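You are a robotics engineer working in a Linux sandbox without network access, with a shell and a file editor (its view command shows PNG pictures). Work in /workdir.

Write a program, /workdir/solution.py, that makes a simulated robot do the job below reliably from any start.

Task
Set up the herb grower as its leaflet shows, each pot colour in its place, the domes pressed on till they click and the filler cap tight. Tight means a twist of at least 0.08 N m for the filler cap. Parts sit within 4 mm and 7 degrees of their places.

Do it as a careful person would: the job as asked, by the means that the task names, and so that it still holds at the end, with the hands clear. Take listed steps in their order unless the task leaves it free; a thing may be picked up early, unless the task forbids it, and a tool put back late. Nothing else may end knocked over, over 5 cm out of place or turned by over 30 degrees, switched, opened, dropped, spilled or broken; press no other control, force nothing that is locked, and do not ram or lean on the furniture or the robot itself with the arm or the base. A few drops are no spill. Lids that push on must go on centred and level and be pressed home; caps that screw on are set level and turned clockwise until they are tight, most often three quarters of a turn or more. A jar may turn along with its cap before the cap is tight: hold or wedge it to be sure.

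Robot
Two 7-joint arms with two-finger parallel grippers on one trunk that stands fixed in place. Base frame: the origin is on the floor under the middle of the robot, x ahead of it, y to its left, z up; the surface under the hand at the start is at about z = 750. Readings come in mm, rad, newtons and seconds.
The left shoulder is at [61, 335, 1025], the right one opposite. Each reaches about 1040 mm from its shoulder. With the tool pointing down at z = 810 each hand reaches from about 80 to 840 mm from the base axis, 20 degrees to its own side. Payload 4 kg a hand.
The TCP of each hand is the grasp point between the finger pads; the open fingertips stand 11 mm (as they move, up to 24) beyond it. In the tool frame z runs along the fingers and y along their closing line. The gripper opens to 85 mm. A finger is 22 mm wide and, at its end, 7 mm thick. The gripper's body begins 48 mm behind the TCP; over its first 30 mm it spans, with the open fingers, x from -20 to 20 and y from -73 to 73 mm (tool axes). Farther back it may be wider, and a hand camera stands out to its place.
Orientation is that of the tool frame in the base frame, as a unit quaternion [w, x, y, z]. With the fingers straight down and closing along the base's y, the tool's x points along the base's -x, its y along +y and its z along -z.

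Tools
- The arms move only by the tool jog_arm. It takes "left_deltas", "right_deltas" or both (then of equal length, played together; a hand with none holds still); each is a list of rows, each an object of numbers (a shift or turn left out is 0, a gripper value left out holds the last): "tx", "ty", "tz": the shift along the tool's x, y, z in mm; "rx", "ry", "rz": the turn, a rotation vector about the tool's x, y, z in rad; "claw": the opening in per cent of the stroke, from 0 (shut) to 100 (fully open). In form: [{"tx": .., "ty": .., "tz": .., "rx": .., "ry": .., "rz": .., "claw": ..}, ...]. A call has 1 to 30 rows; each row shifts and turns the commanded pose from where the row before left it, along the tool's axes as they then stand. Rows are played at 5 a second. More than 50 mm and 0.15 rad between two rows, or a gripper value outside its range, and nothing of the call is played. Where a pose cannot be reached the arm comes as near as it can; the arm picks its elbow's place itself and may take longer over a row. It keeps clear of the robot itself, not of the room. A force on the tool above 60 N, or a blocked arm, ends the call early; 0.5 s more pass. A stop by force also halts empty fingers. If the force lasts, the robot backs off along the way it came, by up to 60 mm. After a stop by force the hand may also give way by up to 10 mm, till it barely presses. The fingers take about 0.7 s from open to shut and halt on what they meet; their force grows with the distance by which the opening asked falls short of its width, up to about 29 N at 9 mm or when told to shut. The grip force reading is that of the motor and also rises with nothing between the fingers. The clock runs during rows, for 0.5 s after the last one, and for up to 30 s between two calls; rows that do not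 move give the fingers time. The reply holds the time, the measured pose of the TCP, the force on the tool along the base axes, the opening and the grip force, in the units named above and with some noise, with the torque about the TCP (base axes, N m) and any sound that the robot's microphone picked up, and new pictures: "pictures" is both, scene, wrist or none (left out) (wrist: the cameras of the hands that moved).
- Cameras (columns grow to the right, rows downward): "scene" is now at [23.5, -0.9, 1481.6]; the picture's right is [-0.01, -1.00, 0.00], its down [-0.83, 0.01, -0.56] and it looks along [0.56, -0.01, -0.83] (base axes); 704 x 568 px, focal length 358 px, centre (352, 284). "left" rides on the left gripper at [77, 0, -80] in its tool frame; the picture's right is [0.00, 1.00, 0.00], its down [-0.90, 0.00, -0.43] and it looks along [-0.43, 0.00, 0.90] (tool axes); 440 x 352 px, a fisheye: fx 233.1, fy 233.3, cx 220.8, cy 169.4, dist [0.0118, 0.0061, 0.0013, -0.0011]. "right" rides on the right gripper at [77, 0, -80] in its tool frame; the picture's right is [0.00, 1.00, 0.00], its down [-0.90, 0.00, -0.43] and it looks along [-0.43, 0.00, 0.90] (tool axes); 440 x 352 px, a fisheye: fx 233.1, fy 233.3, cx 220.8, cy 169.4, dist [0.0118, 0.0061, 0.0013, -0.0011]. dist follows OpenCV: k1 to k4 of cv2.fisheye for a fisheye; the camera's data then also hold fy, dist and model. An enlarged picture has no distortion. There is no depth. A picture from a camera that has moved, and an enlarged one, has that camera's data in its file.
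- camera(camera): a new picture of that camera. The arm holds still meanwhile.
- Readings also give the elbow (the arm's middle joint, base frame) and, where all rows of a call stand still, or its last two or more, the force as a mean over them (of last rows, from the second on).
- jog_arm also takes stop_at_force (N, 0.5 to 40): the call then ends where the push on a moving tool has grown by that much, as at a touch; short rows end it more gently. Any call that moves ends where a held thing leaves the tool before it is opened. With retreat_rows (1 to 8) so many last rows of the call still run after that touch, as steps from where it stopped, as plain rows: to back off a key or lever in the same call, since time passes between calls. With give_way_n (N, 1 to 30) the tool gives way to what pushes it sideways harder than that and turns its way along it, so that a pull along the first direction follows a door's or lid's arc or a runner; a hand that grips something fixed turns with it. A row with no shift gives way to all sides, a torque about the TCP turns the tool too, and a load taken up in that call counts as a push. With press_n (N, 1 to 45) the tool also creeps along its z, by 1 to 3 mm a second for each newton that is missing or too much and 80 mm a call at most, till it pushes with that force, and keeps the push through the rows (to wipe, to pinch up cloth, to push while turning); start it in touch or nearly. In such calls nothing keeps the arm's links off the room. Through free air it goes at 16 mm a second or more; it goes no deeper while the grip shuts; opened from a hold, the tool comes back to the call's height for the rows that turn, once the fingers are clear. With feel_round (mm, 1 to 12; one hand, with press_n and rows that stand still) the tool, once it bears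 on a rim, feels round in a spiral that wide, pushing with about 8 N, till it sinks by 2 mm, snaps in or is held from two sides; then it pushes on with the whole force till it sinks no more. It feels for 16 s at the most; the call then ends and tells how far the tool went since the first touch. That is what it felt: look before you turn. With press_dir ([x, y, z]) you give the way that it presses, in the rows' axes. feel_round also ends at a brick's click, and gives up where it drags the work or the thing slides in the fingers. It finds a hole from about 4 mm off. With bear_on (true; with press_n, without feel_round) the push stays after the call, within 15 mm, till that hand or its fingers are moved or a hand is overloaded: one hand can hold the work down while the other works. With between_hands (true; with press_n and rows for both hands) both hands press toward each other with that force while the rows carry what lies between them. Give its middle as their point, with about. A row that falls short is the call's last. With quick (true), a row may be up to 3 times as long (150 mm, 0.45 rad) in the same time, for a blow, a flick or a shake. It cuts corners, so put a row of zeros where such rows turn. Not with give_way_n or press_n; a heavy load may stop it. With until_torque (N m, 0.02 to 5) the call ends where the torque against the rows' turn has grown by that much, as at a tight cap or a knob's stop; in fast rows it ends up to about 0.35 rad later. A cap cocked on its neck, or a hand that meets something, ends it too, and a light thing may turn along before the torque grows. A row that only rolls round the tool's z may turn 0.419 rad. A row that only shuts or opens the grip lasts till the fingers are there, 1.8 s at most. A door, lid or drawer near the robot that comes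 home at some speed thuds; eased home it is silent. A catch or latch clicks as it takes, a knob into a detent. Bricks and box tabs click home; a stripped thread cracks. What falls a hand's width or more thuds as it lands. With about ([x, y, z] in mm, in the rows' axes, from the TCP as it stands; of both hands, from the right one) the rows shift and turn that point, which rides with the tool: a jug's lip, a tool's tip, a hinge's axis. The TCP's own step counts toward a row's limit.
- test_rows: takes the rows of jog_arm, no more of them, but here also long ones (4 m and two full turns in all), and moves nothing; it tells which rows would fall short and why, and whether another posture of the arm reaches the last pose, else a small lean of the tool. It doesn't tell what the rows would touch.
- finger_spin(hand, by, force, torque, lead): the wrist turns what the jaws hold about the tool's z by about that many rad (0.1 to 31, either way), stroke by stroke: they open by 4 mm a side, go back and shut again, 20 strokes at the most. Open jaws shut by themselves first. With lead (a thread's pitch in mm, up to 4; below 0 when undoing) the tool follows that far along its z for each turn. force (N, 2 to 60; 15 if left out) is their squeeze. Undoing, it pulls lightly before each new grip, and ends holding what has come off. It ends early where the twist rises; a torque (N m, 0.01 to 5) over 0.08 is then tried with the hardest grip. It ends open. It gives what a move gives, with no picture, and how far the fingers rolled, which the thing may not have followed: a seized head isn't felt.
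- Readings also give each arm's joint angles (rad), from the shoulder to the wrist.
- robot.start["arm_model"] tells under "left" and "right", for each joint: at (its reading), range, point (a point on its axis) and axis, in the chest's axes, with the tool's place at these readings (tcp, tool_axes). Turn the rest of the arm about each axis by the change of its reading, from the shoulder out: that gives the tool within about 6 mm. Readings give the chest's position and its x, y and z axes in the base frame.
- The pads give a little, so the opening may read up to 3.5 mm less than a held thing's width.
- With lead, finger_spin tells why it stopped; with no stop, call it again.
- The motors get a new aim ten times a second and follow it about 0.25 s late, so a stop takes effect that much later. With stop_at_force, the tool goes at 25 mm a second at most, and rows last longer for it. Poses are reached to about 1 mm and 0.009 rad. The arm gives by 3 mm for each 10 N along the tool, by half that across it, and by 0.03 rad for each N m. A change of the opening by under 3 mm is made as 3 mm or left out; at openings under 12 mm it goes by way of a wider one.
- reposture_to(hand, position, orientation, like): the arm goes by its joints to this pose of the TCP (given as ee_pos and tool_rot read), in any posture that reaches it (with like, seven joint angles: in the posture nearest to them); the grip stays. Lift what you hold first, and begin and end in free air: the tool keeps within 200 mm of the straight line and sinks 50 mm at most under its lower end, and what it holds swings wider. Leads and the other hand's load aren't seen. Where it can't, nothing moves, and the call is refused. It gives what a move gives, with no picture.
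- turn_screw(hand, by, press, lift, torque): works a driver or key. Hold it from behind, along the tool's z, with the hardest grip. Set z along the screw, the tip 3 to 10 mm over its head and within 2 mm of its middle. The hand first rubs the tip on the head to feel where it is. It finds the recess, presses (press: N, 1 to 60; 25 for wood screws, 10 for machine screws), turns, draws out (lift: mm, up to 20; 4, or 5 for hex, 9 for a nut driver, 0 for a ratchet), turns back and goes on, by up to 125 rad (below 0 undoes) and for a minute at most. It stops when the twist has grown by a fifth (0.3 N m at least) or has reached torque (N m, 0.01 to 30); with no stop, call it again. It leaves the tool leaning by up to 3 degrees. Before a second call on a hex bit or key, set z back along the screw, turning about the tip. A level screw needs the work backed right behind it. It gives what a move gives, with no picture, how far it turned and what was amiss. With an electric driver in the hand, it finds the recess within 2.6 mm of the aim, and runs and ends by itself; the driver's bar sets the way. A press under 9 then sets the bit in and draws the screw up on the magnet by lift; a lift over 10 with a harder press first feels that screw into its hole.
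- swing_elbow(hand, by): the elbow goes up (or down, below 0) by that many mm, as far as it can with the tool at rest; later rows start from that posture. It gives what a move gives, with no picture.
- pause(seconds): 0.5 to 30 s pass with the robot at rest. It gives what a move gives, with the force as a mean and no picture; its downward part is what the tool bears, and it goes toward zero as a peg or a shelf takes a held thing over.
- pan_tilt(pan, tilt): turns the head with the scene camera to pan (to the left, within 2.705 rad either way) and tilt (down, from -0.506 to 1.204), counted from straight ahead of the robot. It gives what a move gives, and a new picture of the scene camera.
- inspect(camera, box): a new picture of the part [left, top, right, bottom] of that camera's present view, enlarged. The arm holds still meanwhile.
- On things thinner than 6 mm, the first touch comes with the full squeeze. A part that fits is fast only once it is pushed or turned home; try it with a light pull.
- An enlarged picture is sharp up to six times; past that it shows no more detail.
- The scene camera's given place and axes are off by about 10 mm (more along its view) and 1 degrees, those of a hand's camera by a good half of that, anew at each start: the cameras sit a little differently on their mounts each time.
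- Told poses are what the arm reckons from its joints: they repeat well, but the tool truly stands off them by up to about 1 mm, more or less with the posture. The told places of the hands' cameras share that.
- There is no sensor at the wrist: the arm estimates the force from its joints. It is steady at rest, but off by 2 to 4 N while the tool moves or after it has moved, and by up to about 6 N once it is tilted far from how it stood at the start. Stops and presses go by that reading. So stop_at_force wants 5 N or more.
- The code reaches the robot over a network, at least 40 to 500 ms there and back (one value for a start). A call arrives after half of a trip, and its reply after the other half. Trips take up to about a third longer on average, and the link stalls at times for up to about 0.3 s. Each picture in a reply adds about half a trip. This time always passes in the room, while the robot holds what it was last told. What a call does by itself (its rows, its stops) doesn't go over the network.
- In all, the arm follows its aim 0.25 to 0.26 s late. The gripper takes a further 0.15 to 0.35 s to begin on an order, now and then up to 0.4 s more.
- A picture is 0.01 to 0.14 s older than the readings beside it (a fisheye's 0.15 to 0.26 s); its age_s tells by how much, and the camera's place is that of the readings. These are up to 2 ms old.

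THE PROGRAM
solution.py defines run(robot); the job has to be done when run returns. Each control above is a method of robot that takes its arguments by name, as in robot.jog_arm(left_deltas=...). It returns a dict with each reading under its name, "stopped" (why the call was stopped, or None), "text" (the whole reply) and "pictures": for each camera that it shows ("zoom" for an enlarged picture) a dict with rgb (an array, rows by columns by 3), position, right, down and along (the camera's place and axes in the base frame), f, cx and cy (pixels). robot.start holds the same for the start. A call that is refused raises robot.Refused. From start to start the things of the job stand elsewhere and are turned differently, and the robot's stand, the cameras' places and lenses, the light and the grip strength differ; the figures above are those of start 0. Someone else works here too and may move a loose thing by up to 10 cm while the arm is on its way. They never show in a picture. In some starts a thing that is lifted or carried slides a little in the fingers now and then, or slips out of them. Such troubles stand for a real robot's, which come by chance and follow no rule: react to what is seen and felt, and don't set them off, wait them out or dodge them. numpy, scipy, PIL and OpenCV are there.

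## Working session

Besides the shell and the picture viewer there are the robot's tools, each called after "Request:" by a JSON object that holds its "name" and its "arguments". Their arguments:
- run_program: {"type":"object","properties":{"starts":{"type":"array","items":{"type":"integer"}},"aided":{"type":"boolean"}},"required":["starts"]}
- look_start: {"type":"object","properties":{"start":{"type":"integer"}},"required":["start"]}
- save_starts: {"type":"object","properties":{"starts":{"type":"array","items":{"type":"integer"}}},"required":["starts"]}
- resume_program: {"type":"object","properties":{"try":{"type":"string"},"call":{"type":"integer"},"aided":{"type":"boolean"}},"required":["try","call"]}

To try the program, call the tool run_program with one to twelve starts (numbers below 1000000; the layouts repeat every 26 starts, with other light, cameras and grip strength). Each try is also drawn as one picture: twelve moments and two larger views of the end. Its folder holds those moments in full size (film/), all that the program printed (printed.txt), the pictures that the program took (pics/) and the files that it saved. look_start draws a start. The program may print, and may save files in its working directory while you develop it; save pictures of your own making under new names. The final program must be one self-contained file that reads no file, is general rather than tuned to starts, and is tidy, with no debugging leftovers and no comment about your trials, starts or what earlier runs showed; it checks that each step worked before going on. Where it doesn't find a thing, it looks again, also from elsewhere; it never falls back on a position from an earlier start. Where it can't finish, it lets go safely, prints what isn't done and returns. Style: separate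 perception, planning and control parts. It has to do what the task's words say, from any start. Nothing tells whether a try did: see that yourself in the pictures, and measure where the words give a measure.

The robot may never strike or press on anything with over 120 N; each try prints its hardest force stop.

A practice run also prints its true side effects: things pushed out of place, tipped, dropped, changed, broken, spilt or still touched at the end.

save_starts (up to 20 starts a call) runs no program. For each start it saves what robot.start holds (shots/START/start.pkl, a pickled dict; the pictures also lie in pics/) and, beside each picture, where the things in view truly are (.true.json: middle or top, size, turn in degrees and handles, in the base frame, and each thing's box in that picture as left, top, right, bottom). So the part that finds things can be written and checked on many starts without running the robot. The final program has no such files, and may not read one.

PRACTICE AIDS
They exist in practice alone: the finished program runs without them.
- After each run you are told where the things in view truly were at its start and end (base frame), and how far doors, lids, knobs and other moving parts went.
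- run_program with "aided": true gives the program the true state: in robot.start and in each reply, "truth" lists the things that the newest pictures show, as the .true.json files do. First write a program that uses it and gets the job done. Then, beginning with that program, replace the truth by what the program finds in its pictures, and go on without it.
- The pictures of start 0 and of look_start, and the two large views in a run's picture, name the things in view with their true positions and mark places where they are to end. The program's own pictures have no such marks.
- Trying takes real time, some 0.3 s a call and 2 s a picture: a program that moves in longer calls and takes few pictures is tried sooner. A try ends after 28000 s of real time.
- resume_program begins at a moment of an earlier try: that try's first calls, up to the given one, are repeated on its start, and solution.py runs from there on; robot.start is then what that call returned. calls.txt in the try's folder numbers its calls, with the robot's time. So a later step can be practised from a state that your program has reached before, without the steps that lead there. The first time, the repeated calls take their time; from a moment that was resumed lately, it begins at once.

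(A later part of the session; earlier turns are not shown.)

```bash
cd /workdir && cat dev/p4_control.py dev/hooks.py dev/x_drop.py
```

```text
# ======================================================================================
# Control
# ======================================================================================

class Trouble(Exception):
    """Something did not go as planned."""


class OutOfReach(Trouble):
    """An arm cannot get to a pose."""


class Slipped(Trouble):
    """A part has left the fingers."""


class Hand:
    """One arm with its gripper and camera. Each move starts from the pose that was last read."""

    def __init__(self, robot, name):
        self.robot, self.name = robot, name
        self.side = 1 if name == 'left' else -1
        self.lens = robot.start['pictures'][name]
        self.camera = Camera(name)
        self.kind = None                        # the kind of the part that it holds,
        self.hold = Pose()                      # that part's pose in the tool frame,
        self.grip = None                        # where it has hold of it,
        self.axes = np.eye(3)                   # and which ways were level and up as it took it
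        self.sounds = ''                        # what has been heard since this was last emptied
        self.parked = False
        self._read(robot.start)

    def _read(self, reply):
        w, x, y, z = reply[self.name + '_tool_rot']
        self.pose = Pose(reply[self.name + '_ee_pos'], Rotation.from_quat([x, y, z, w]).as_matrix())
        self.gap = reply[self.name + '_finger_gap']
        self.force = np.array(reply[self.name + '_ft_force'])
        self.joints = np.array(reply[self.name + '_joint angles'])
        self.reply = reply
        return reply

    def _call(self, control, **arguments):
        try:
            reply = getattr(self.robot, control)(**arguments)
        except self.robot.Refused as refusal:
            raise Trouble(f'{control} was refused: {refusal}') from refusal
        self.sounds += str(reply.get('heard', ''))
        return reply

    @property
    def load(self):
        return Thing(self.kind, self.pose @ self.hold)

    def points(self, gap):
        """Points on the hand, opened this far, and on what it holds, in the tool frame."""
        if self.kind:
            return np.vstack([hand_skin(self.grip.width, self.grip.width), self.hold(self.kind.skin)])
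        gap = min(STROKE, 10 * np.ceil(gap / 10))
        return hand_skin(gap, gap)

    def _rows(self, poses, stride=None, swing=0.13):
        """The rows that lead through some poses, in steps of at most `stride` mm and `swing` rad if so asked."""
        if stride:
            poses = self._paced(poses, stride, swing)
        steps = [a.inverse() @ b for a, b in zip([self.pose] + poses, poses)]
        return [dict(zip(('tx', 'ty', 'tz', 'rx', 'ry', 'rz'), map(float, np.r_[step.p, turn_vector(step.R)])))
                for step in steps]

    def _paced(self, poses, stride, swing):
        poses = [self.pose] + poses
        twists = [np.r_[b.p - a.p, turn_vector(b.R @ a.R.T)] for a, b in zip(poses, poses[1:])]
        times = np.cumsum([0] + [max(length(t[:3]) / stride, length(t[3:]) / swing, 1e-6) for t in twists])
        paced = []
        for time in np.linspace(0, times[-1], int(np.ceil(times[-1])) + 1)[1:]:
            leg = min(np.searchsorted(times, time), len(twists)) - 1
            share = (time - times[leg]) / (times[leg + 1] - times[leg])
            paced.append(poses[leg].moved(twists[leg] * share, poses[leg].p))
        return paced

    def _jog(self, rows, **options):
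        """Plays rows; tells whether they were stopped early, and raises Slipped if the load is lost."""
        self.parked = False
        for first in range(0, len(rows), 30):
            reply = self._read(self._call('jog_arm', **{self.name + '_deltas': rows[first:first + 30]}, **options))
            if self.kind and (self.gap < 0.8 * self.grip.least or 'left the tool' in (reply['stopped'] or '')):
                name, self.kind = self.kind.name, None
                raise Slipped(f'the {name} left the fingers')
            if reply['stopped']:
                return True
        return False

    def reaches(self, poses):
        picked = [poses[i] for i in np.unique(np.linspace(0, len(poses) - 1, 30).round().astype(int))]
        return 'fall short' not in self._call('test_rows', **{self.name + '_deltas': self._rows(picked)})['text']

    def follow(self, poses, gap=None):
        """Goes through some poses in free air and comes to rest, with empty fingers at `gap` if it is given."""
        rows = self._rows(poses, 22 if self.kind else 45) + [{'tz': 0.0}] * 2
        if gap is not None and not self.kind:
            rows[0]['claw'] = 100 * gap / STROKE
        if self._jog(rows):
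            raise Trouble(f'the {self.name} arm was stopped: {self.reply["stopped"]}')

    def rise(self, by):
        self.follow([self.pose.shifted(Z * by)])

    def feel_to(self, target, stride=4.0, expected=-np.inf):
        """Goes down to a pose unless it meets something on the way; tells whether it did.

        The force reading drifts, so a touch above the height at which one is expected has to be felt twice.
        """
        touch = np.inf
        for _ in range(5):
            over = Pose((*target.p[:2], max(target.p[2], self.pose.p[2] - 1)), target.R)
            if not self._jog(self._rows([over, target], stride), stop_at_force=7):
                return False
            if self.pose.p[2] < expected or self.pose.p[2] > touch - 1.5:
                break
            touch, stride = self.pose.p[2], min(stride, 2.5)
        return True

    def press(self, force, **options):
        """Presses straight down with a force."""
        self._jog([{'tz': 0.0}] * 5, press_n=force, press_dir=list(self.pose.R.T @ -Z), **options)

    def relax(self):
        """Takes the push off what the hand bears on."""
        if self.force[2] > 8:
            self._jog(self._rows([self.pose.shifted(Z * (self.force[2] - 4) / 3.3)]) + [{'tz': 0.0}] * 2)

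    def set_gap(self, gap):
        self._jog([{'claw': 100 * min(gap, STROKE) / STROKE}])

    def grasp(self, thing, grip):
        """Shuts the fingers on a part; tells whether they have got something as wide as it."""
        self.set_gap(0)
        if not grip.least < self.gap < grip.width + 3:
            return False
        self.kind, self.grip, self.hold = thing.kind, grip, self.pose.inverse() @ thing.pose
        self.hold.p[1] -= self.hold(grip.point)[1]
        up = unit(self.pose.R[2] * (1, 0, 1))
        self.axes = np.c_[np.cross(Y, up), Y, up]
        return True

    def release(self):
        self.kind = None
        self.set_gap(self.grip.width + RELEASE)

    def screw(self, by, torque):
        """Turns what it holds clockwise; gives how far it went, and whether the twist rose to this torque."""
        self.kind = None
        reply = self._read(self._call('finger_spin', hand=self.name, by=by, force=25, torque=torque, lead=CAP_PITCH))
        return reply['fingers rolled'], 'twist' in (reply['stopped'] or '')

    def unscrew(self):
        """Turns what it holds anticlockwise until that has come off, and has hold of it again."""
        kind, self.kind = self.kind, None
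        self._read(self._call('finger_spin', hand=self.name, by=-18, force=25, lead=-CAP_PITCH))
        self.set_gap(0)
        self.kind = kind

    def reposture(self, pose):
        """Goes to a pose high in free air by the joints, ending with the elbow up and the wrist unwound."""
        x, y, z, w = Rotation.from_matrix(pose.R).as_quat()
        self._read(self._call('reposture_to', hand=self.name, position=pose.p.tolist(), orientation=[w, x, y, z],
                              like=posture(self.side, pose)[0].tolist()))

    def _pixel(self, points):
        """Where some points are in the fisheye picture."""
        local = (self.pose @ CAMERA).inverse()(points)
        angle = np.arctan2(np.linalg.norm(local[:, :2], axis=1), local[:, 2])
        return unit(local[:, :2]) * angle[:, None] * self.lens['f'] + (self.lens['cx'], self.lens['cy'])

    def look(self, points=None, half=120):
        """A view of some points, or else of the middle of the fisheye picture, `half` pixels to each side."""
        middle = np.array([self.lens['cx'], self.lens['cy']])
        if points is not None:
            pixels = np.clip(self._pixel(points), middle - (185, 168), middle + (185, 168))
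            middle, half = (pixels.min(0) + pixels.max(0)) / 2, np.ptp(pixels, axis=0) / 2
        corners = np.r_[np.maximum(middle - half, 0), np.minimum(middle + half, self.lens['rgb'].shape[1::-1])]
        picture = self._call('inspect', camera=self.name, box=corners.tolist())['pictures']['zoom']
        return View(picture, self.camera, [self.pose(solid) for solid in finger_solids(self.gap)])


# ---------------- development hooks ----------------
import time as _time, os as _os, pickle as _pickle, traceback as _tb
np.set_printoptions(suppress=True, precision=2, linewidth=220)
SEED = 0
_S = dict(t=0.0, n=0, truth=None, job=None)
def log(*a):
    with open('log.txt', 'a') as f: print('%6.1f' % _S['t'], *a, file=f)
_print = print
def print(*a, **k):
    if 'file' in k: return _print(*a, **k)
    log('>>', *a)
    if not str(a[0]).endswith('is in place.'): _print('%.0f' % _S['t'], *a)
def _ps(p): return '%s r%s' % (p.p.round(1), np.degrees(turn_vector(p.R)).round(1))
def _tool(p):
    c = turn_onto(p.R[:, 2], -Z) @ p.R[:, 0]
    return '%s yaw %.0f tilt %.0f' % (p.p.round(1), np.degrees(bearing(c)), np.degrees(np.arcsin(p.R[2, 0])))
class _Robot:
    def __init__(s, r):
        s._r = r; s.start = r.start; s.Refused = r.Refused
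        if globals().get('_STATE'):
            s.start = dict(r.pause(seconds=0.5)); s.start['pictures'] = {n: r.camera(camera=n)['pictures'][n] for n in ('left', 'right')}
    def __getattr__(s, name):
        f = getattr(s._r, name)
        def call(**kw):
            r = f(**kw); _S['n'] += 1
            _S['t'] = r.get('time_s', _S['t'])
            if _S['t'] > 2300 and not _S.get('over'): _S['over'] = 1; raise KeyError('dev time cap')
            if r.get('truth'): _S['truth'] = r['truth']
            h = kw.get('hand') or ('left' if 'left_deltas' in kw else 'right')
            if name == 'test_rows':
                if 'fall short' in r['text']: log('  #%d test_rows' % _S['n'], r['text'][:300])
            elif name != 'inspect':
                opt = {k: (np.round(v, 2).tolist() if not isinstance(v, str) else v) for k, v in kw.items() if 'deltas' not in k and k not in ('hand', 'press_dir', 'like', 'orientation')}
                rows = kw.get(h + '_deltas', [])
                w, x, y, z = r[h + '_tool_rot']; P = Pose(r[h + '_ee_pos'], Rotation.from_quat([x, y, z, w]).as_matrix())
                known = ('stopped', 'text', 'pictures', 'time_s', 'truth', 'chest position', 'chest axes', 'head pan, tilt')
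                extra = {k: v for k, v in r.items() if k not in known and not k.startswith(('left_', 'right_', 'left joints', 'right joints', 'stopped'))}
                log('  #%d' % _S['n'], name[:4], h[0], len(rows), opt or '', _tool(P), 'F', r[h + '_ft_force'], 'g', r[h + '_finger_gap'], 'q', np.round(r[h + '_joint angles'], 1), extra or '', r['stopped'] or '')
                if 'feel_round' in kw or name == 'finger_spin':
                    with open('texts.txt', 'a') as g: _print('#%d' % _S['n'], r['text'], file=g)
            return r
        return call
def draw(view, things, covers=(), k=1):
    im = cv2.resize(np.clip(view.rgb[..., ::-1], 0, 255).astype(np.uint8), None, fx=k, fy=k)
    for t, col in things:
        if share_shown(view, t) == 0: continue
        P, N = outline(view, t.kind, t.pose); P = t.pose(P); P = P[view.shows(P, [c for c in covers if c is not t])]
        for u, v in (view.project(P) + .5) * k - .5: cv2.circle(im, (int(round(u)), int(round(v))), 0, col, -1)
        u, v = view.project(t.middle) * k
        if abs(u) < 5000 and abs(v) < 5000 and t.score != 1: cv2.putText(im, '%s%.2f' % (t.kind.name[:3], t.score), (int(u) + 10, int(v)), 0, .4, (255, 0, 0), 1)
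    return im
_look = Hand.look
def _hlook(s, *a, **k):
    v = _look(s, *a, **k); v.n = _S['n']; v.truth = _S['truth']; v.drawn = []
    _os.makedirs('views', exist_ok=True)
    with open('views/%04d.pkl' % v.n, 'wb') as f:
        J = _S['job']; B = J.bench
        ser = lambda T: [(t.kind.name, t.pose.p, t.pose.R, t.score) for t in T]
        _pickle.dump(dict(jpg=cv2.imencode('.png', v.raw)[1], told=(v.told.p, v.told.R), f=v.f, centre=v.centre, name=s.name, wood=s.camera.wood, mount=s.camera.mount, fingers=v.fingers,
                          tool=(s.pose.p, s.pose.R), truth=v.truth, built=ser(B.built) if B else [], loose=ser(B.loose) if B else [], load=ser([s.load]) if s.kind else []), f)
    return v
Hand.look = _hlook
_vinit = View.__init__
def _vi(s, picture, *a): _vinit(s, picture, *a); s.raw = picture['rgb']
View.__init__ = _vi
def _true(view, thing, pose):
    T = [t for t in (getattr(view, 'truth', None) or []) if thing.kind.name.split()[-1] in t['name'] and 'centre' in t]
    if not T: return ''
    m = pose(thing.kind.middle); t = min(T, key=lambda t: length(m - t['centre']))
    return 'true-err %s tilt %s yaw %s' % ((m - t['centre']).round(1), t['tilt'], t['yaw']) if length(m - t['centre']) < 30 else ''
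_fit = fit; _quiet = [0]
def fit(views, thing, *a, **k):
    pose, q = _fit(views, thing, *a, **k)
    if not _quiet[0]:
        v = views[-1]
        log('    fit', v.n, thing.kind.name, 'q %.2f' % q, 'moved', (pose(thing.kind.middle) - thing.middle).round(1), np.degrees(turn_vector(pose.R @ thing.pose.R.T)).round(1), _true(v, thing, pose))
        v.drawn += [(Thing(thing.kind, pose), (255, 0, 255) if not v.drawn else (0, 255, 255))]
        _os.makedirs('ov', exist_ok=True); cv2.imwrite('ov/%04d.jpg' % v.n, draw(v, v.drawn, [c for c in k.get('covers', ()) if c.kind is not v.drawn[0][0].kind or len(v.drawn) == 1]))
    return pose, q
def _hush(f):
    def g(*a, **k):
        _quiet[0] += 1
        try: return f(*a, **k)
        finally: _quiet[0] -= 1
    return g
_cal = _hush(calibrate)
def calibrate(views, tank):
    r = _cal(views, tank); log('calibrated on', len(r), 'tank', _ps(tank.pose), {v.camera.name: (v.camera.mount * [1, 1, 1, 1e3, 1e3, 1e3]).round(1) for v in r}); return r
_notice = _hush(Bench.notice)
def _n(s, views, *a, **k):
    t0 = _time.process_time(); r = _notice(s, views, *a, **k)
    _os.makedirs('ov', exist_ok=True)
    for v in views: cv2.imwrite('ov/%04d.jpg' % v.n, draw(v, [(t, (255, 0, 255)) for t in s.loose], s.built))
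    T = [t for t in s.loose if len(views) > 1 or share_shown(views[0], t, s.built) > .7]
    log('    notice', [v.n for v in views], '%.1fs' % (_time.process_time() - t0), ('\n       ' if len(views) > 1 else '; ').join('%s %s %s%.2f' % (t.kind.name, t.middle.round(1), '' if t.upright else 'tilt %.0f ' % np.degrees(angle_between(t.pose.R[:, 2], Z)), t.score) for t in T))
    return r
Bench.notice = _n
_carve = Bench.carve
def _c(s, views):
    _carve(s, views); a = np.clip((s.clutter - TABLE) * .77, 0, 255).astype(np.uint8); b = np.clip((paint(s.things()) - TABLE > 0) * 80 + (paint(s.things()) - TABLE) * 2, 0, 255).astype(np.uint8)
    cv2.imwrite('map.png', np.dstack([np.where(a > 0, 120, 0).astype(np.uint8), b, a])[::-1, ::-1])
Bench.carve = _c
_plan = plan_part
def plan_part(thing, seat, *a, **k):
    t0 = _time.process_time(); p = _plan(thing, seat, *a, **k)
    log('  plan', thing.kind.name, thing.middle.round(1), '%.1fs' % (_time.process_time() - t0), 'NONE' if p is None else 'cost %.1f side %d pick %s gap %.0f drop %.1f -> %s %s' % (p.cost, p.side, _tool(p.pick), p.gap, p.drop, 'seat' if p.seat is seat else 'STOP', _tool(p.seat.pose @ p.symmetry @ thing.pose.inverse() @ p.pick)))
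    return p
_jinit = Job.__init__
_KN = {k.name: k for k in KINDS + [TANK]}
def _ji(s, robot):
    _S['job'] = s; _jinit(s, robot)
    if globals().get('_STATE'):
        import base64, zlib
        d = _pickle.loads(zlib.decompress(base64.b64decode(_STATE)))
        T = lambda L: [Thing(_KN[n], Pose(p, R), q) for n, p, R, q in L]
        built = T(d['built']); s.bench = Bench(built[0]); s.bench.built = built; s.bench.loose = T(d['loose']); s.bench.clutter = d['clutter']
        for seat, t in zip(s.seats, built): seat.part = t
        for h in s.hands.values(): h.camera.mount, h.camera.wood, h.parked = d['cams'][h.name]
        _S['n'] = d['n'] + 3
_mount = Job.mount
def _m(s, seat):
    ser = lambda T: [(t.kind.name, t.pose.p, t.pose.R, t.score) for t in T]
    _os.makedirs('states', exist_ok=True); import zlib
    with open('states/%04d.z' % _S['n'], 'wb') as f:
        f.write(zlib.compress(_pickle.dumps(dict(n=_S['n'], built=ser(s.bench.built), loose=ser(s.bench.loose), clutter=s.bench.clutter, cams={h.name: (h.camera.mount, h.camera.wood, h.parked) for h in s.hands.values()}))))
    log('== state', _S['n'], 'before', seat.kind.name, s.seats.index(seat))
    return _mount(s, seat)
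Job.mount = _m
Job.__init__ = _ji
_run = run
def run(robot):
    try: (globals().get('experiment') or _run)(_Robot(robot))
    except Exception:
        log(_tb.format_exc()); _print(_tb.format_exc()[-90:])
_study = _hush(Bench.study)
def _st(s, views, thing):
    t0 = _time.process_time(); r = _study(s, views, thing)
    _os.makedirs('ov', exist_ok=True)
    for v in views: cv2.imwrite('ov/%04d.jpg' % v.n, draw(v, [(r or thing, (255, 0, 255))], s.built))
    log('    study', [v.n for v in views], '%.1fs' % (_time.process_time() - t0), thing.kind.name, thing.middle.round(1), '->', r and '%s tilt %.0f bottom %.1f %.2f %s' % (r.middle.round(1), np.degrees(angle_between(r.pose.R[:, 2], Z)), r.bottom, r.score, _true(views[-1], r, r.pose)))
    return r
Bench.study = _st

# ---- dev only: let go of some parts over the deck, to practise the recovery
_D = dict(todo=None)
_follow = Hand.follow
def _f(s, poses, gap=None):
    J = _S['job']
    if J.bench and _D['todo'] is None:
        rng = _D['rng'] = np.random.default_rng(int(abs(s.robot.start['left_ee_pos'][0] * 10 + s.robot.start['right_ee_pos'][1] * 1000)) + SEED)
        _D['todo'] = set([int(rng.choice([1, 19, 20])), 2 + int(rng.integers(10)), 12 + int(rng.integers(7))])
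        log('DROPS', sorted(_D['todo']))
    index = next((i for i, seat in enumerate(J.seats) if not seat.part), None)
    if s.kind and _D['todo'] and index in _D['todo'] and len(poses) > 5 and length((poses[-1].p - J.seats[index].pose.p)[:2]) < 70:
        P = s._paced(poses, 22, .13)
        inside = [i for i, p in enumerate(P) if np.all(abs(J.bench.tank.pose.inverse()((p @ s.hold)(s.kind.middle))[:2]) < (85, 130))]
        if _D['rng'].random() < .5 or not s.kind.is_round: inside = list(range(4, len(P)))
        if inside:
            _D['todo'].discard(index)
            i = max(3, _D['rng'].choice(inside[:max(1, len(inside) - 2)]))
            rows = s._rows(P[:i + 1]); rows[-2]['claw'] = 100 * (s.grip.width + 12) / STROKE
            name, s.kind = s.kind.name, None
            log('FORCED DROP of', name, 'at', J.bench.tank.pose.inverse()(P[i].p).round())
            s._jog(rows + [{'tz': 0.0}] * 3); s.set_gap(0)
            raise Slipped(f'the {name} left the fingers')
    return _follow(s, poses, gap)
Hand.follow = _f
_spot = Bench.spot_on_deck
def _sp(s, views, kind):
    r = _spot(s, views, kind); log('    spot', [v.n for v in views], kind.name, r and r.middle.round(1), [(t['name'], t['centre'], t['tilt']) for t in views[-1].truth or [] if kind.name.split()[-1] in t['name'] and 'centre' in t and t['centre'][2] > 800])
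    for v in views: cv2.imwrite('ov/%04d.jpg' % v.n, draw(v, [(r, (255, 0, 255))] if r else []))
    return r
Bench.spot_on_deck = _sp
SEED = 0
```

```bash
cd /workdir && cat dev/p5_job.py
```

```text
# ======================================================================================
# The job
# ======================================================================================

def around(point, radius):
    return point + radius * np.vstack([np.eye(3), -np.eye(3)])


class Job:
    def __init__(self, robot):
        self.hands = {hand.side: hand for hand in (Hand(robot, 'left'), Hand(robot, 'right'))}
        self.bench = None
        self.seats = leaflet()
        self.failed = []                        # the plans for the present step that came to nothing
        self.grower_found = False               # whether the grower has been looked for anew in this step

    # ---- Getting about ---------------------------------------------------------------------

    @staticmethod
    def home(hand):
        return Pose((420, 520 * hand.side, 1080), pointing(0, 10 * DEG))

    def route(self, hand, goal, gap):
        points = hand.points(max(hand.gap, gap or 0))
        if self.bench is None:
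            return [goal]
        low = bool(hand.kind) and self.bench.accounts_for_all(hand.kind)
        return plan_route(hand.side, hand.pose, goal, points, Relief(self.bench), low)

    def go(self, hand, goal, gap=None):
        """Takes a hand to a pose over whatever is in the way, with the other hand parked."""
        other = self.hands[-hand.side]
        if not other.parked:
            self.park(other)
        self._travel(hand, goal, gap)

    def _travel(self, hand, goal, gap):
        route = self.route(hand, goal, gap)
        if not hand.reaches(route):
            self.unwind(hand, goal)
            route = self.route(hand, goal, gap)
            if not hand.reaches(route):
                raise OutOfReach(f'the {hand.name} arm does not reach {goal.p.round()}')
        hand.follow(route, gap)

    def unwind(self, hand, toward):
        """Gives an arm a fresh posture, high over the near part of the table, for going on toward a pose."""
        route = self.route(hand, Pose((min(hand.pose.p[0], 540), hand.pose.p[1], 1060), hand.pose.R), None)
        while len(route) > 1 and not hand.reaches(route):
            route = route[:len(route) // 2]
        hand.follow(route)
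        goal = Pose((480, np.clip(toward.p[1], *sorted((50 * hand.side, 520 * hand.side))), 1080), toward.R)
        hand.reposture(goal if strain(hand.side, goal) < 2 else self.home(hand))

    def park(self, hand):
        self._travel(hand, self.home(hand), None)
        if abs(hand.joints - posture(hand.side, hand.pose)[0]).max() > 1.2:
            hand.reposture(self.home(hand))
        hand.parked = True

    # ---- Looking ---------------------------------------------------------------------------

    def sweep(self, hand, shift=0):
        """Views from above of one hand's half of the table."""
        views = []
        for x, y in ((430, 440), (720, 440), (720, 150), (430, 150)):
            self.go(hand, Pose((x, (y + shift) * hand.side, 1150), pointing(0, 25 * DEG)), STROKE)
            views.append(hand.look(half=125))
        return views

    def circle(self, hand, tank, turned=0):
        """Views of the tank from three sides."""
        views, middle = [], tank.pose((0, 0, TANK_RIM))
        for yaw, tilt, distance in ((-75, 5, 230), (-10, 40, 210), (60, 10, 230)):
            R = pointing((yaw + turned) * hand.side * DEG, tilt * DEG)
            try:
                self.go(hand, viewpoint(R, middle, distance))
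                views.append(hand.look(half=150))
            except OutOfReach:
                views.append(self.look_at(hand, middle, R, distance, 150, views))
        return views

    def survey(self):
        """Finds the tank, learns on it how the hand cameras sit, and maps the table."""
        for hand in self.hands.values():
            hand.reposture(self.home(hand))
            hand.parked = True
        for shift, turned in ((0, 0), (-70, 25), (50, -20)):
            overhead = []
            for hand in self.hands.values():
                views = self.sweep(hand, shift)
                hand.camera.learn_wood(views)
                overhead += views
            tank = find_tank(overhead)
            if tank:
                self.bench = Bench(tank)
                close = [view for side in (-1, 1) for view in self.circle(self.hands[side], tank, turned)]
                cameras = [view.camera for view in calibrate(overhead + close, tank)]
                if all(cameras.count(hand.camera) >= 3 for hand in self.hands.values()):
                    self.bench.notice(overhead)
                    self.bench.carve(overhead)
                    self.seats[0].part = tank
                    return
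        raise Trouble('the tank cannot be made out')

    def look_at(self, hand, point, R, distance, half=120, taken=()):
        """A view of a point from about this far, with the hand in about this orientation."""
        pose = plan_view(hand.side, point, R, distance, self.bench, taken)
        if pose is None:
            raise OutOfReach(f'the {hand.name} hand cannot get to see {point.round()}')
        self.go(hand, pose, STROKE)
        return hand.look(half=half)

    def study(self, thing, views=(), hand=None):
        """A round part as views from three sides show it, some of them at hand; None if it isn't there."""
        hand, views = hand or self.hands[1 if thing.middle[1] > self.bench.tank.middle[1] else -1], list(views)
        while len(views) < 3:
            views.append(self.look_at(hand, thing.middle, hand.pose.R if views else pointing(0), 180, 100, views))
        return self.bench.study(views, thing)

    def search(self, kind):
        """Looks over the deck and the whole table again, from new places, until a part of this kind shows plainly."""
        if self.search_deck(self.hands[1 if self.bench.tank.middle[1] > 0 else -1], kind):
            return
        for shift in (60, -70):
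            for hand in self.hands.values():
                self.bench.notice(self.sweep(hand, shift))
            if self.bench.sure_parts(kind):
                return
        if not self.bench.parts(kind):
            raise Trouble(f'no {kind.name} is in sight')

    def search_deck(self, hand, kind):
        """Looks at the deck from three sides for a round part that has fallen on it; gives that part, or None."""
        if not kind.is_round:
            return None
        views = []
        for _ in range(3):
            views.append(self.look_at(hand, self.bench.built[1].middle, pointing(0, 20 * DEG), 280, 135, views))
            self.bench.track_grower(views[-1])
        self.bench.notice(views)
        thing = self.bench.spot_on_deck(views, kind)
        return thing and self.study(thing, hand=hand)

    def find_grower(self, hand):
        """Looks for the grower from high above where it was."""
        for yaw, tilt in ((0, 15), (-60, 5), (60, 5)):
            view = self.look_at(hand, self.bench.tank.pose((0, 0, TANK_RIM)), pointing(yaw * DEG, tilt * DEG), 350, 135)
            if self.bench.track_grower(view, far=True):
                self.grower_found = True
                return
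        raise Trouble('the grower cannot be made out')

    # ---- Taking a part ---------------------------------------------------------------------

    def choose(self, seat, put_down_before):
        """A loose part for a seat, and a plan for it; if none seems to offer a grasp, they get a closer look."""
        if not self.bench.parts(seat.kind):
            self.search(seat.kind)
        parts = sorted(self.bench.parts(seat.kind), key=lambda part: length(part.middle - seat.pose.p))
        sure = [part for part in parts if part in self.bench.sure_parts(seat.kind)]
        doubtful = [part for part in parts if part not in sure]
        cramped = None
        for thing in chain(sure, map(self.study, doubtful + sure) if seat.kind.is_round else doubtful):
            plan = thing and plan_part(thing, seat, self.bench, put_down_before, self.failed)
            if plan and plan.cost < CRAMPED:
                return thing, plan
            cramped = (thing, plan) if plan else cramped
        if cramped:
            return cramped
        raise Trouble(f'no grasp on a {seat.kind.name} is free')

    def confirm(self, hand, thing, R):
        """A part as it shows from close by; if it is gone, None, and a wider look is taken."""
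        view = self.look_at(hand, thing.middle, R, 150 + thing.kind.size * 0.8)
        self.bench.notice([view])
        for part in self.bench.loose:
            if part.kind is thing.kind and length(part.middle - thing.middle) < 20:
                plain = share_shown(view, part, self.bench.built) > 0.7 and part.score > SURE
                if part.kind.is_round and not (plain and part.upright and not self.failed
                                               and fit_resting([view], part, 3.0, self.bench.built)[1] > 0.8):
                    part = self.study(part, [view], hand)
                    plain = part is not None
                if plain:
                    return part
                break
        self.bench.doubts.append(thing)
        self.bench.notice([self.look_at(hand, thing.middle, R, 330)])
        return None

    def take(self, seat, put_down_before):
        """Picks up a part for a seat; gives the hand and its plan."""
        for _ in range(8):
            thing, plan = self.choose(seat, put_down_before)
            hand = self.hands[plan.side]
            try:
                thing = self.confirm(hand, thing, plan.pick.R)
                closer = thing and plan_part(thing, seat, self.bench, put_down_before, self.failed, (hand.side,))
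                plan = closer or plan
                if closer and self.grasp(hand, thing, plan):
                    return hand, plan
            except OutOfReach as trouble:
                print(f'Trying another way: {trouble}.')
            self.failed.append(plan)
        raise Trouble(f'no {seat.kind.name} could be picked up')

    def is_still_there(self, hand, thing):
        """Whether a part is where it is taken to be, as seen from just above it."""
        view = hand.look(thing.pose(thing.kind.skin * 1.15))
        pose, quality = fit_resting([view], thing, 3.0, self.bench.things(but=thing))
        return quality > (0.42 if thing.kind.is_round else 0.33) and length(pose(thing.kind.middle) - thing.middle) < 4.5

    def grasp(self, hand, thing, plan):
        """Comes down over a part and grips it; tells whether that worked."""
        tips = plan.pick(hand_skin(plan.gap, plan.grip.width))[:, 2].min()
        over = plan.pick.shifted(Z * (thing.top + 14 - tips))
        unseen = Relief(self.bench).depth(over(hand_skin(plan.gap, plan.grip.width)), 2)
        self.go(hand, over.shifted(Z * max(0.0, unseen + 8)), plan.gap)
        if unseen > -8 and hand.feel_to(over):
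            print(f'Something is in the way to the {thing.kind.name}.')
            hand.rise(50)
            return False
        if not self.is_still_there(hand, thing):
            print(f'The {thing.kind.name} is not where it was.')
            return False
        low_enough = plan.pick.p[2] + 3
        if not hand.feel_to(plan.pick, expected=low_enough) or hand.pose.p[2] < low_enough:
            if hand.grasp(thing, plan.grip):
                self.bench.loose.remove(thing)
                return True
            hand.set_gap(plan.gap)
        print(f'The fingers missed the {thing.kind.name}.')
        hand.rise(50)
        return False

    def put_down(self, hand, pose, drop=0.0):
        """Sets the held part down to lie in this pose, letting go of it this far above."""
        goal = pose @ hand.hold.inverse()
        self.go(hand, goal.shifted(Z * (drop + 15)))
        hand.feel_to(goal.shifted(Z * (drop or -8)), 2.5, expected=goal.p[2] + 2)
        self.bench.loose.append(Thing(hand.kind, hand.load.pose.shifted(Z * (goal.p[2] - hand.pose.p[2]))))
        hand.release()
        hand.rise(40)

    # ---- Mounting it -----------------------------------------------------------------------

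    @staticmethod
    def check_hold(hand, view):
        """Measures how the part sits between the fingers; tells whether it has slid far."""
        before = hand.load
        known = view, before, hand.grip, hand.pose.R @ hand.axes, hand.gap
        pose, quality = fit_held(*known)
        slid, quality_if_slid = fit_held(*known, slid=True)
        if quality_if_slid > (0.7 if quality < 0.45 else max(0.92, quality + 0.1)):
            pose, quality = slid, quality_if_slid
        if quality > 0.35:
            hand.hold = hand.pose.inverse() @ pose
        return length(hand.load.pose.p - before.pose.p) > 6

    def find_mouth(self, hand, view, seat):
        """Brings a seat's place up to date with a view from above it; tells whether the view agrees that it is there."""
        carrier = seat.carrier
        covers = [hand.load] + [thing for thing in self.bench.built[2:] if thing is not carrier and thing.kind is not PLUG]
        yaws = np.arange(-1, 1.1, 0.5) * DEG if seat.kind is DECK else (0.0,)
        mouth = Thing(seat.mouth, carrier.pose)
        pose, quality = seek(view, mouth, 4, 0.5, yaws, covers)
        there = quality > 0.6 or not seat.kind.is_round and self.bench.shows_grower(view, covers)
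        if there and quality > 0.45:
            self.bench.move_grower(carrier.pose, pose)
        return there or share_shown(view, mouth, covers) < 0.1

    def aim(self, hand, seat, symmetry):
        """From above the seat, measures how the part sits in the hand and where the seat is; gives the tool's goal."""
        for _ in range(3):
            seated = Thing(seat.kind, seat.pose @ symmetry)
            goal = seated.pose @ hand.hold.inverse()
            self.go(hand, hover_pose(goal, seated, seat, hand.points(hand.gap), Relief(self.bench)))
            load = hand.load
            view = hand.look(np.vstack([load.pose(load.kind.skin), around(seat.pose.p + Z * seat.entry, 32)]))
            if not self.check_hold(hand, view):
                break
        if not self.find_mouth(hand, view, seat) and not self.grower_found:
            raise Trouble(f'the place for the {seat.kind.name} is not where it was')
        return seat.pose @ symmetry @ hand.hold.inverse()

    @staticmethod
    def lower(hand, seat, goal, drop, feel_round):
        """Lowers the part into its seat and presses it home if it needs that; tells whether it went in."""
        end, mouth = goal.shifted(Z * (drop + seat.thread)), goal.shifted(Z * seat.entry)
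        deep_enough = end.p[2] + max(2.5, 0.4 * (seat.entry - drop - 20))
        hand.follow([Pose((*goal.p[:2], hand.pose.p[2]), goal.R), mouth.shifted(Z * 7)])
        if not hand.feel_to(mouth.shifted(-Z * 4), 2.0, expected=np.inf if seat.push else deep_enough):
            hand.feel_to(end.shifted(-Z * (0 if drop else 5)), expected=deep_enough)
        if seat.push or hand.pose.p[2] > deep_enough:
            hand.press(min(seat.push or 6, 12))
        if feel_round and hand.pose.p[2] > deep_enough and 'snap' not in hand.sounds:
            hand.press(max(seat.push, 8), feel_round=3)
        if seat.kind is DOME and 'snap' not in hand.sounds and hand.pose.p[2] < deep_enough + 1:
            hand.press(seat.push)
        if 'snap' in hand.sounds or hand.pose.p[2] < deep_enough:
            hand.relax()
            return True
        hand.rise(max(5.0, mouth.p[2] + 7 - hand.pose.p[2]))
        return False

    def insert(self, hand, seat, plan):
        """Brings the part into its seat; where it meets the rim, it is tried again farther and farther round about."""
        for radius in (0, 0, 1.5, 3):
            goal = self.aim(hand, seat, plan.symmetry)
            if any(self.lower(hand, seat, goal.shifted(offset), plan.drop, seat.kind.is_round and not radius)
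                   for offset in offsets(goal, radius)):
                return
        raise Trouble(f'the {seat.kind.name} does not go in')

    def press_on(self, hand, seat):
        """Presses on the top of a dome that sits in its pot, with the fingers shut; tells whether it clicks."""
        top = seat.pose.p + Z * (seat.kind.height + tip_reach(0))
        R = min((pointing(yaw * DEG) for yaw in range(0, 360, 30)), key=lambda R: strain(hand.side, Pose(top, R)))
        self.go(hand, Pose(top + Z * 30, R), 0)
        hand.feel_to(Pose(top, R), 2.5, expected=top[2] + 12)
        hand.press(seat.push)
        hand.relax()
        hand.rise(30)
        return 'snap' in hand.sounds

    @staticmethod
    def tighten(hand, seat):
        """Screws the cap down; tells whether the twist rose, and rose again at once on a second try."""
        height = (seat.pose @ hand.hold.inverse()).p[2]
        for _ in range(4):
            rolled, stopped = hand.screw(16, CAP_TORQUE)
            if hand.pose.p[2] > height + 4:
                hand.feel_to(Pose((*hand.pose.p[:2], height + 1), hand.pose.R), 2.5)
            elif stopped and rolled < 0.8:
                return True
        return False

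    def check_seated(self, hand, seat):
        """Looks at a seat; gives the pose of the part there (None if none shows), and whether it sits as it should."""
        kind, views = seat.kind, []
        covers = self.bench.things()
        top = seat.pose(kind.middle) + Z * (kind.height / 2 - 5)
        for R in (hand.pose.R, pointing(bearing(hand.pose.R[:, 0]) + np.pi / 2, 50 * DEG)):
            views.append(self.look_at(hand, top, R, 130 + kind.size * 0.6, 110))
            self.bench.track_grower(views[-1], [Thing(kind, seat.pose)])
            thing = Thing(kind.seated, seat.pose)
            pose, quality = fit(views, thing, (2.5, 2.5, 3, 0.03, 0.03, 0.02), 5.0, covers=covers)
            off = pose(kind.middle) - thing.middle
            there = quality > 0.6 and (kind not in (PLUG, DOME) or shows_sprout(views[-1], seat.carrier) == (kind is PLUG))
            if there and off[2] < 3 and length(off[:2]) < 8 and angle_between(pose.R[:, 2], Z) < 6 * DEG:
                if kind is POLE:
                    return fit(views, thing, (0.2, 0.2, 0, 0.02, 0.02, 0.01), 3.0, pivot=seat.pose.p, covers=covers)[0], True
                return seat.pose, True
        return pose if there else None, False

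    def finish(self, hand, seat):
        """Makes fast the part that the hand has brought into its seat, and books it as mounted if it is."""
        if seat.kind is CAP:
            fast = self.tighten(hand, seat)
            hand.rise(45)
        else:
            hand.release()
            hand.rise(45)
            fast = seat.kind is not DOME or 'snap' in hand.sounds or self.press_on(hand, seat)
        pose, sits = self.check_seated(hand, seat)
        self.book(seat, pose or seat.pose, fast and (sits or pose is None))

    def book(self, seat, pose, mounted):
        thing = Thing(seat.kind, pose)
        (self.bench.built if mounted else self.bench.loose).append(thing)
        seat.part = thing if mounted else None

    def is_occupied(self, hand, seat):
        """Whether a part has got into a seat unawares; it is made fast and booked, or else noted as loose."""
        pose, sits = self.check_seated(hand, seat)
        if sits and seat.kind is DOME and 'snap' not in hand.sounds:
            self.press_on(hand, seat)
            pose, sits = self.check_seated(hand, seat)
        if pose:
            self.book(seat, pose, sits and seat.kind is not CAP)
        return pose is not None

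    def find_fallen(self, hand, kind):
        """Looks for a part that has left the fingers: in the open seats near by, on the table, and on the deck."""
        place, R = hand.pose.p * (1, 1, 0) + Z * TABLE, hand.pose.R
        hand.rise(40)
        seats = [seat for seat in self.seats if seat.kind is kind and not seat.part]
        if any(length((place - seat.pose.p)[:2]) < 60 + kind.size / 2 and self.is_occupied(hand, seat) for seat in seats):
            return
        known = [part.middle for part in self.bench.parts(kind)]
        self.bench.notice([self.look_at(hand, place, R, 330)])
        if all(any(length(part.middle - middle) < 20 for middle in known) for part in self.bench.sure_parts(kind)):
            self.search_deck(hand, kind)

    def attempt(self, seat, put_down_before):
        """One go at bringing a part to its seat; tells whether it was only put down on the way."""
        hand, plan = self.take(seat, put_down_before)
        hand.sounds = ''
        try:
            try:
                if seat.kind is CAP and length(plan.origin.p - seat.pose.p) < 12:
                    hand.unscrew()
                if plan.seat is not seat:
                    self.put_down(hand, plan.seat.pose @ plan.symmetry, plan.drop)
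                    return True
                self.insert(hand, seat, plan)
            except Trouble as trouble:
                if not hand.kind:
                    raise
                print(f'Putting the {seat.kind.name} back: {trouble}.')
                self.failed.append(plan)
                self.put_down(hand, plan.origin)
                self.find_grower(hand)
                if seat.kind.is_round:
                    self.is_occupied(hand, seat)
                return False
        except Slipped as trouble:
            print(f'Looking again: {trouble}.')
            self.find_fallen(hand, seat.kind)
            return False
        self.finish(hand, seat)
        return False

    def mount(self, seat):
        """Tries until a part is in this seat."""
        put_down_before, restarts, self.failed, self.grower_found = False, 0, [], False
        for _ in range(8):
            try:
                put_down_before = self.attempt(seat, put_down_before)
            except Trouble as trouble:
                restarts += 1
                if restarts > 2:
                    raise
                print(f'Starting this step anew: {trouble}.')
                self.clear_hands()
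                self.search(seat.kind)
            if seat.part:
                print(f'The {seat.kind.name} is in place.')
                return
        raise Trouble(f'the {seat.kind.name} could not be mounted')

    def clear_hands(self):
        """Sets down whatever a hand holds, and takes both hands out of the way as far as they will go."""
        for hand in self.hands.values():
            try:
                if hand.kind:
                    self.lay_aside(hand)
                if not hand.parked:
                    self.park(hand)
            except Trouble as trouble:
                print(f'The {hand.name} hand could not be cleared: {trouble}.')

    def lay_aside(self, hand):
        """Sets the held part on a free spot of the table as it hangs in the hand, or else on what is right under it."""
        load = hand.load
        spots = free_spots(load, load.pose.R, Relief(self.bench), self.bench.tank.middle[1])
        for pose in [pose for pose in spots if strain(hand.side, pose @ hand.hold.inverse()) < 2][:3]:
            with suppress(OutOfReach):
                self.put_down(hand, pose)
                return
        hand.feel_to(hand.pose.shifted(Z * (TABLE - 8 - hand.load.bottom)))
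        self.bench.loose.append(hand.load)
        hand.release()
        hand.rise(40)

    def build(self):
        if not self.bench:
            self.survey()
        for seat in self.seats:
            if not seat.part:
                self.mount(seat)


def run(robot):
    job = Job(robot)
    try:
        job.build()
    except Trouble as trouble:
        print(f'Giving up: {trouble}.')
    finally:
        job.clear_hands()
        missing = [seat.kind.name for seat in job.seats[1:] if not seat.part]
        print('Not in place: ' + ', '.join(missing) + '.' if missing else 'The herb grower is set up.')
```

```bash
cd /workdir && cat lg.sh res.sh ovm.py t45.py t50.py dev/load.py; for s in 118 120 122 127 119; do echo "--- $s"; cat runs/026_start$s/printed.txt | head -20; done
```

```text
#!/bin/sh
# lg.sh run from_time to_time
awk -v a=$2 -v b=$3 '{t=$1+0; if ($1 ~ /^[0-9.]+$/) on=(t>=a && t<=b); if (on) print}' /workdir/runs/$1*/log.txt | sed -e 's/ q \[[^]]*\]//' -e "s/{'stop_at_force': 7.0}/saf/" -e 's/stopped in row \([0-9]*\) ([a-z]* hand): the force on the tool changed by as much as was asked/TOUCH\1/' -e 's/  */ /g' -e 's/jog_ //' | sed -e "s/; the commanded pose[^{]*/ /" -e "s/stopped in row /S/g" -e "s/the [a-z]* tool went since the first touch/went/" | cut -c1-${4:-200}
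#!/bin/sh
# res.sh run n [extra.py]: build solution.py that resumes from the saved state n of that run
cd /workdir; ./mk.sh $3; python3 -c "
import base64,glob
print('_STATE=%r'%base64.b64encode(open(glob.glob('runs/$1*/states/%04d.z'%$2)[0],'rb').read()))" >> solution.py
import sys,glob,cv2,numpy as np
# ovm.py run n n n ... : montage of overlays
run=glob.glob('/workdir/runs/'+sys.argv[1]+'*')[0]
ims=[]
for n in sys.argv[2:]:
    im=cv2.imread(f'{run}/ov/{int(n):04d}.jpg')
    c=np.zeros((480,480,3),np.uint8); k=480/max(im.shape[:2]); im=cv2.resize(im,None,fx=k,fy=k,interpolation=cv2.INTER_CUBIC)[:480,:480]; c[:im.shape[0],:im.shape[1]]=im
    cv2.putText(c,n,(4,16),0,.6,(0,0,255),2); ims.append(c)
w=3 if len(ims)!=4 else 2
while len(ims)%w: ims.append(np.zeros_like(ims[0]))
cv2.imwrite('/workdir/tmp/a.png',np.vstack([np.hstack(ims[i:i+w]) for i in range(0,len(ims),w)]))
exec(open('t17.py').read().split("if __name__")[0])
def bench_at(run,n,before):
    b,S,seat=state(run,before); v=lv(run,n)
    b.built=v.built; b.tank=v.built[0]; b.loose=v.loose
    for s,t in zip(S,b.built): s.part=t
    return b,S,S[len(b.built)]
def last_state(run,n): return max(k for k in (int(f[-6:-2]) for f in glob.glob(f'runs/{run}/states/*')) if k<n)
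if __name__=='__main__':
    run='021_start60'; b,S,seat=bench_at(run,257,last_state(run,257))
    t=[t for t in b.loose if t.kind is PLUG and t.middle[2]>820][0]
    print(t.middle,t.pose.R[:,2])
    R=Relief(b)
    for g in PLUG.grips+PLUG.spare_grips+[Grip((0,0,52),24.7,4),Grip((0,0,58),24.7,4)]:
        D=[(R.depth(tool(hand_skin(g.width+12,g.width)),2,False),strain(1,tool),tl(tool)) for _,tool in grasps(t,[g])]
        print(g.point,len(D),min(D) if D else '')
exec(open('t45.py').read().split("if __name__=='__main__':\n    run")[0])
run='021_start55'; b,S,seat=bench_at(run,644,last_state(run,644)); v=lv(run,644)
b.notice([v]); t=[x for x in b.loose if x.kind is CAP][0]; chain(b,t,seat)
run='025_start109'; b,S,seat=bench_at(run,106,last_state(run,106))
t=[x for x in b.loose if x.kind is POTS['green'] and not x.upright][0]; chain(b,t,seat)
import glob,json,cv2,numpy as np,time,pickle,sys
sys.path.insert(0,'/workdir')
from mont import mont
for f in sorted(glob.glob('/workdir/dev/p[0-9]_*.py')): exec(compile(open(f).read(),f,'exec'))
np.set_printoptions(suppress=True,precision=2,linewidth=220)
_h=open('/workdir/dev/hooks.py').read(); exec(_h[_h.index('def draw('):_h.index('_look = Hand')])
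KN={k.name:k for k in KINDS+[TANK]}
class Cam: pass
_cams={}
def lv(run,n,mount=None):
    run=glob.glob(f'/workdir/runs/{run}*')[0] if '/' not in run else run
    d=pickle.load(open(f'{run}/views/{n:04d}.pkl','rb'))
    if (run,d['name']) not in _cams:
        c=Cam(); c.name=d['name']; c.wood=d['wood']; c.mount=np.zeros(6)
        for f in sorted(glob.glob(f'{run}/views/*.pkl'))[::-1]:
            e=pickle.load(open(f,'rb'))
            if e['name']==c.name: c.mount=e['mount']; c.wood=e['wood']; break
        _cams[run,d['name']]=c
    p,R=d['told']; raw=cv2.imdecode(d['jpg'],1)
    v=View(dict(rgb=raw,position=p,right=R[:,0],down=R[:,1],along=R[:,2],f=d['f'],cx=d['centre'][0]+.5,cy=d['centre'][1]+.5),_cams[run,d['name']],d['fingers'])
    T=lambda L:[Thing(KN[n],Pose(p,R),s) for n,p,R,s in L]
    v.n=n; v.raw=raw; v.tool=Pose(*d['tool']); v.truth=d['truth']; v.built=T(d['built']); v.loose=T(d['loose']); v.load=(T(d['load']) or [None])[0]
    return v
def nums(run):
    run=glob.glob(f'/workdir/runs/{run}*')[0] if '/' not in run else run
    return [int(f[-8:-4]) for f in sorted(glob.glob(f'{run}/views/*.pkl'))]
def survey(run):
    N=nums(run); V=[lv(run,n) for n in N[:15]]
    return [v for v in V if v.eye().p[2]>1200][:8],V[14].built[0]
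def mapim(b):
    a=np.clip((b.clutter-TABLE)*.77,0,255).astype(np.uint8); g=paint(b.things())-TABLE; g=np.clip((g>0)*80+g*2,0,255).astype(np.uint8)
    return np.dstack([np.where(a>0,120,0).astype(np.uint8),g,a])[::-1,::-1]
M=(255,0,255)
--- 118
123 The pot deck is not where it was.
160 Looking again: the pot deck left the fingers.
278 Starting this step anew: no pot deck is in sight.
395 Giving up: no pot deck is in sight.
413 Not in place: pot deck, green pot, purple pot, yellow pot, yellow pot, green pot, plug, plug, plug, plug, plug, dome, dome, dome, dome, dome, filler cap, level float, lamp pole, lamp.
--- 120
111 Looking again: the pot deck left the fingers.
207 Starting this step anew: no pot deck is in sight.
311 Giving up: no pot deck is in sight.
324 Not in place: pot deck, green pot, purple pot, yellow pot, yellow pot, green pot, plug, plug, plug, plug, plug, dome, dome, dome, dome, dome, filler cap, level float, lamp pole, lamp.
--- 122
113 Looking again: the pot deck left the fingers.
211 Starting this step anew: no pot deck is in sight.
309 Giving up: no pot deck is in sight.
324 Not in place: pot deck, green pot, purple pot, yellow pot, yellow pot, green pot, plug, plug, plug, plug, plug, dome, dome, dome, dome, dome, filler cap, level float, lamp pole, lamp.
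--- 127
112 Looking again: the pot deck left the fingers.
214 Starting this step anew: no pot deck is in sight.
307 Giving up: no pot deck is in sight.
323 Not in place: pot deck, green pot, purple pot, yellow pot, yellow pot, green pot, plug, plug, plug, plug, plug, dome, dome, dome, dome, dome, filler cap, level float, lamp pole, lamp.
--- 119
119 The pot deck is not where it was.
441 Looking again: the plug left the fingers.
884 Looking again: the level float left the fingers.
1109 Looking again: the lamp left the fingers.
1198 Starting this step anew: no lamp is in sight.
1292 Giving up: no lamp is in sight.
1304 Not in place: lamp.
```

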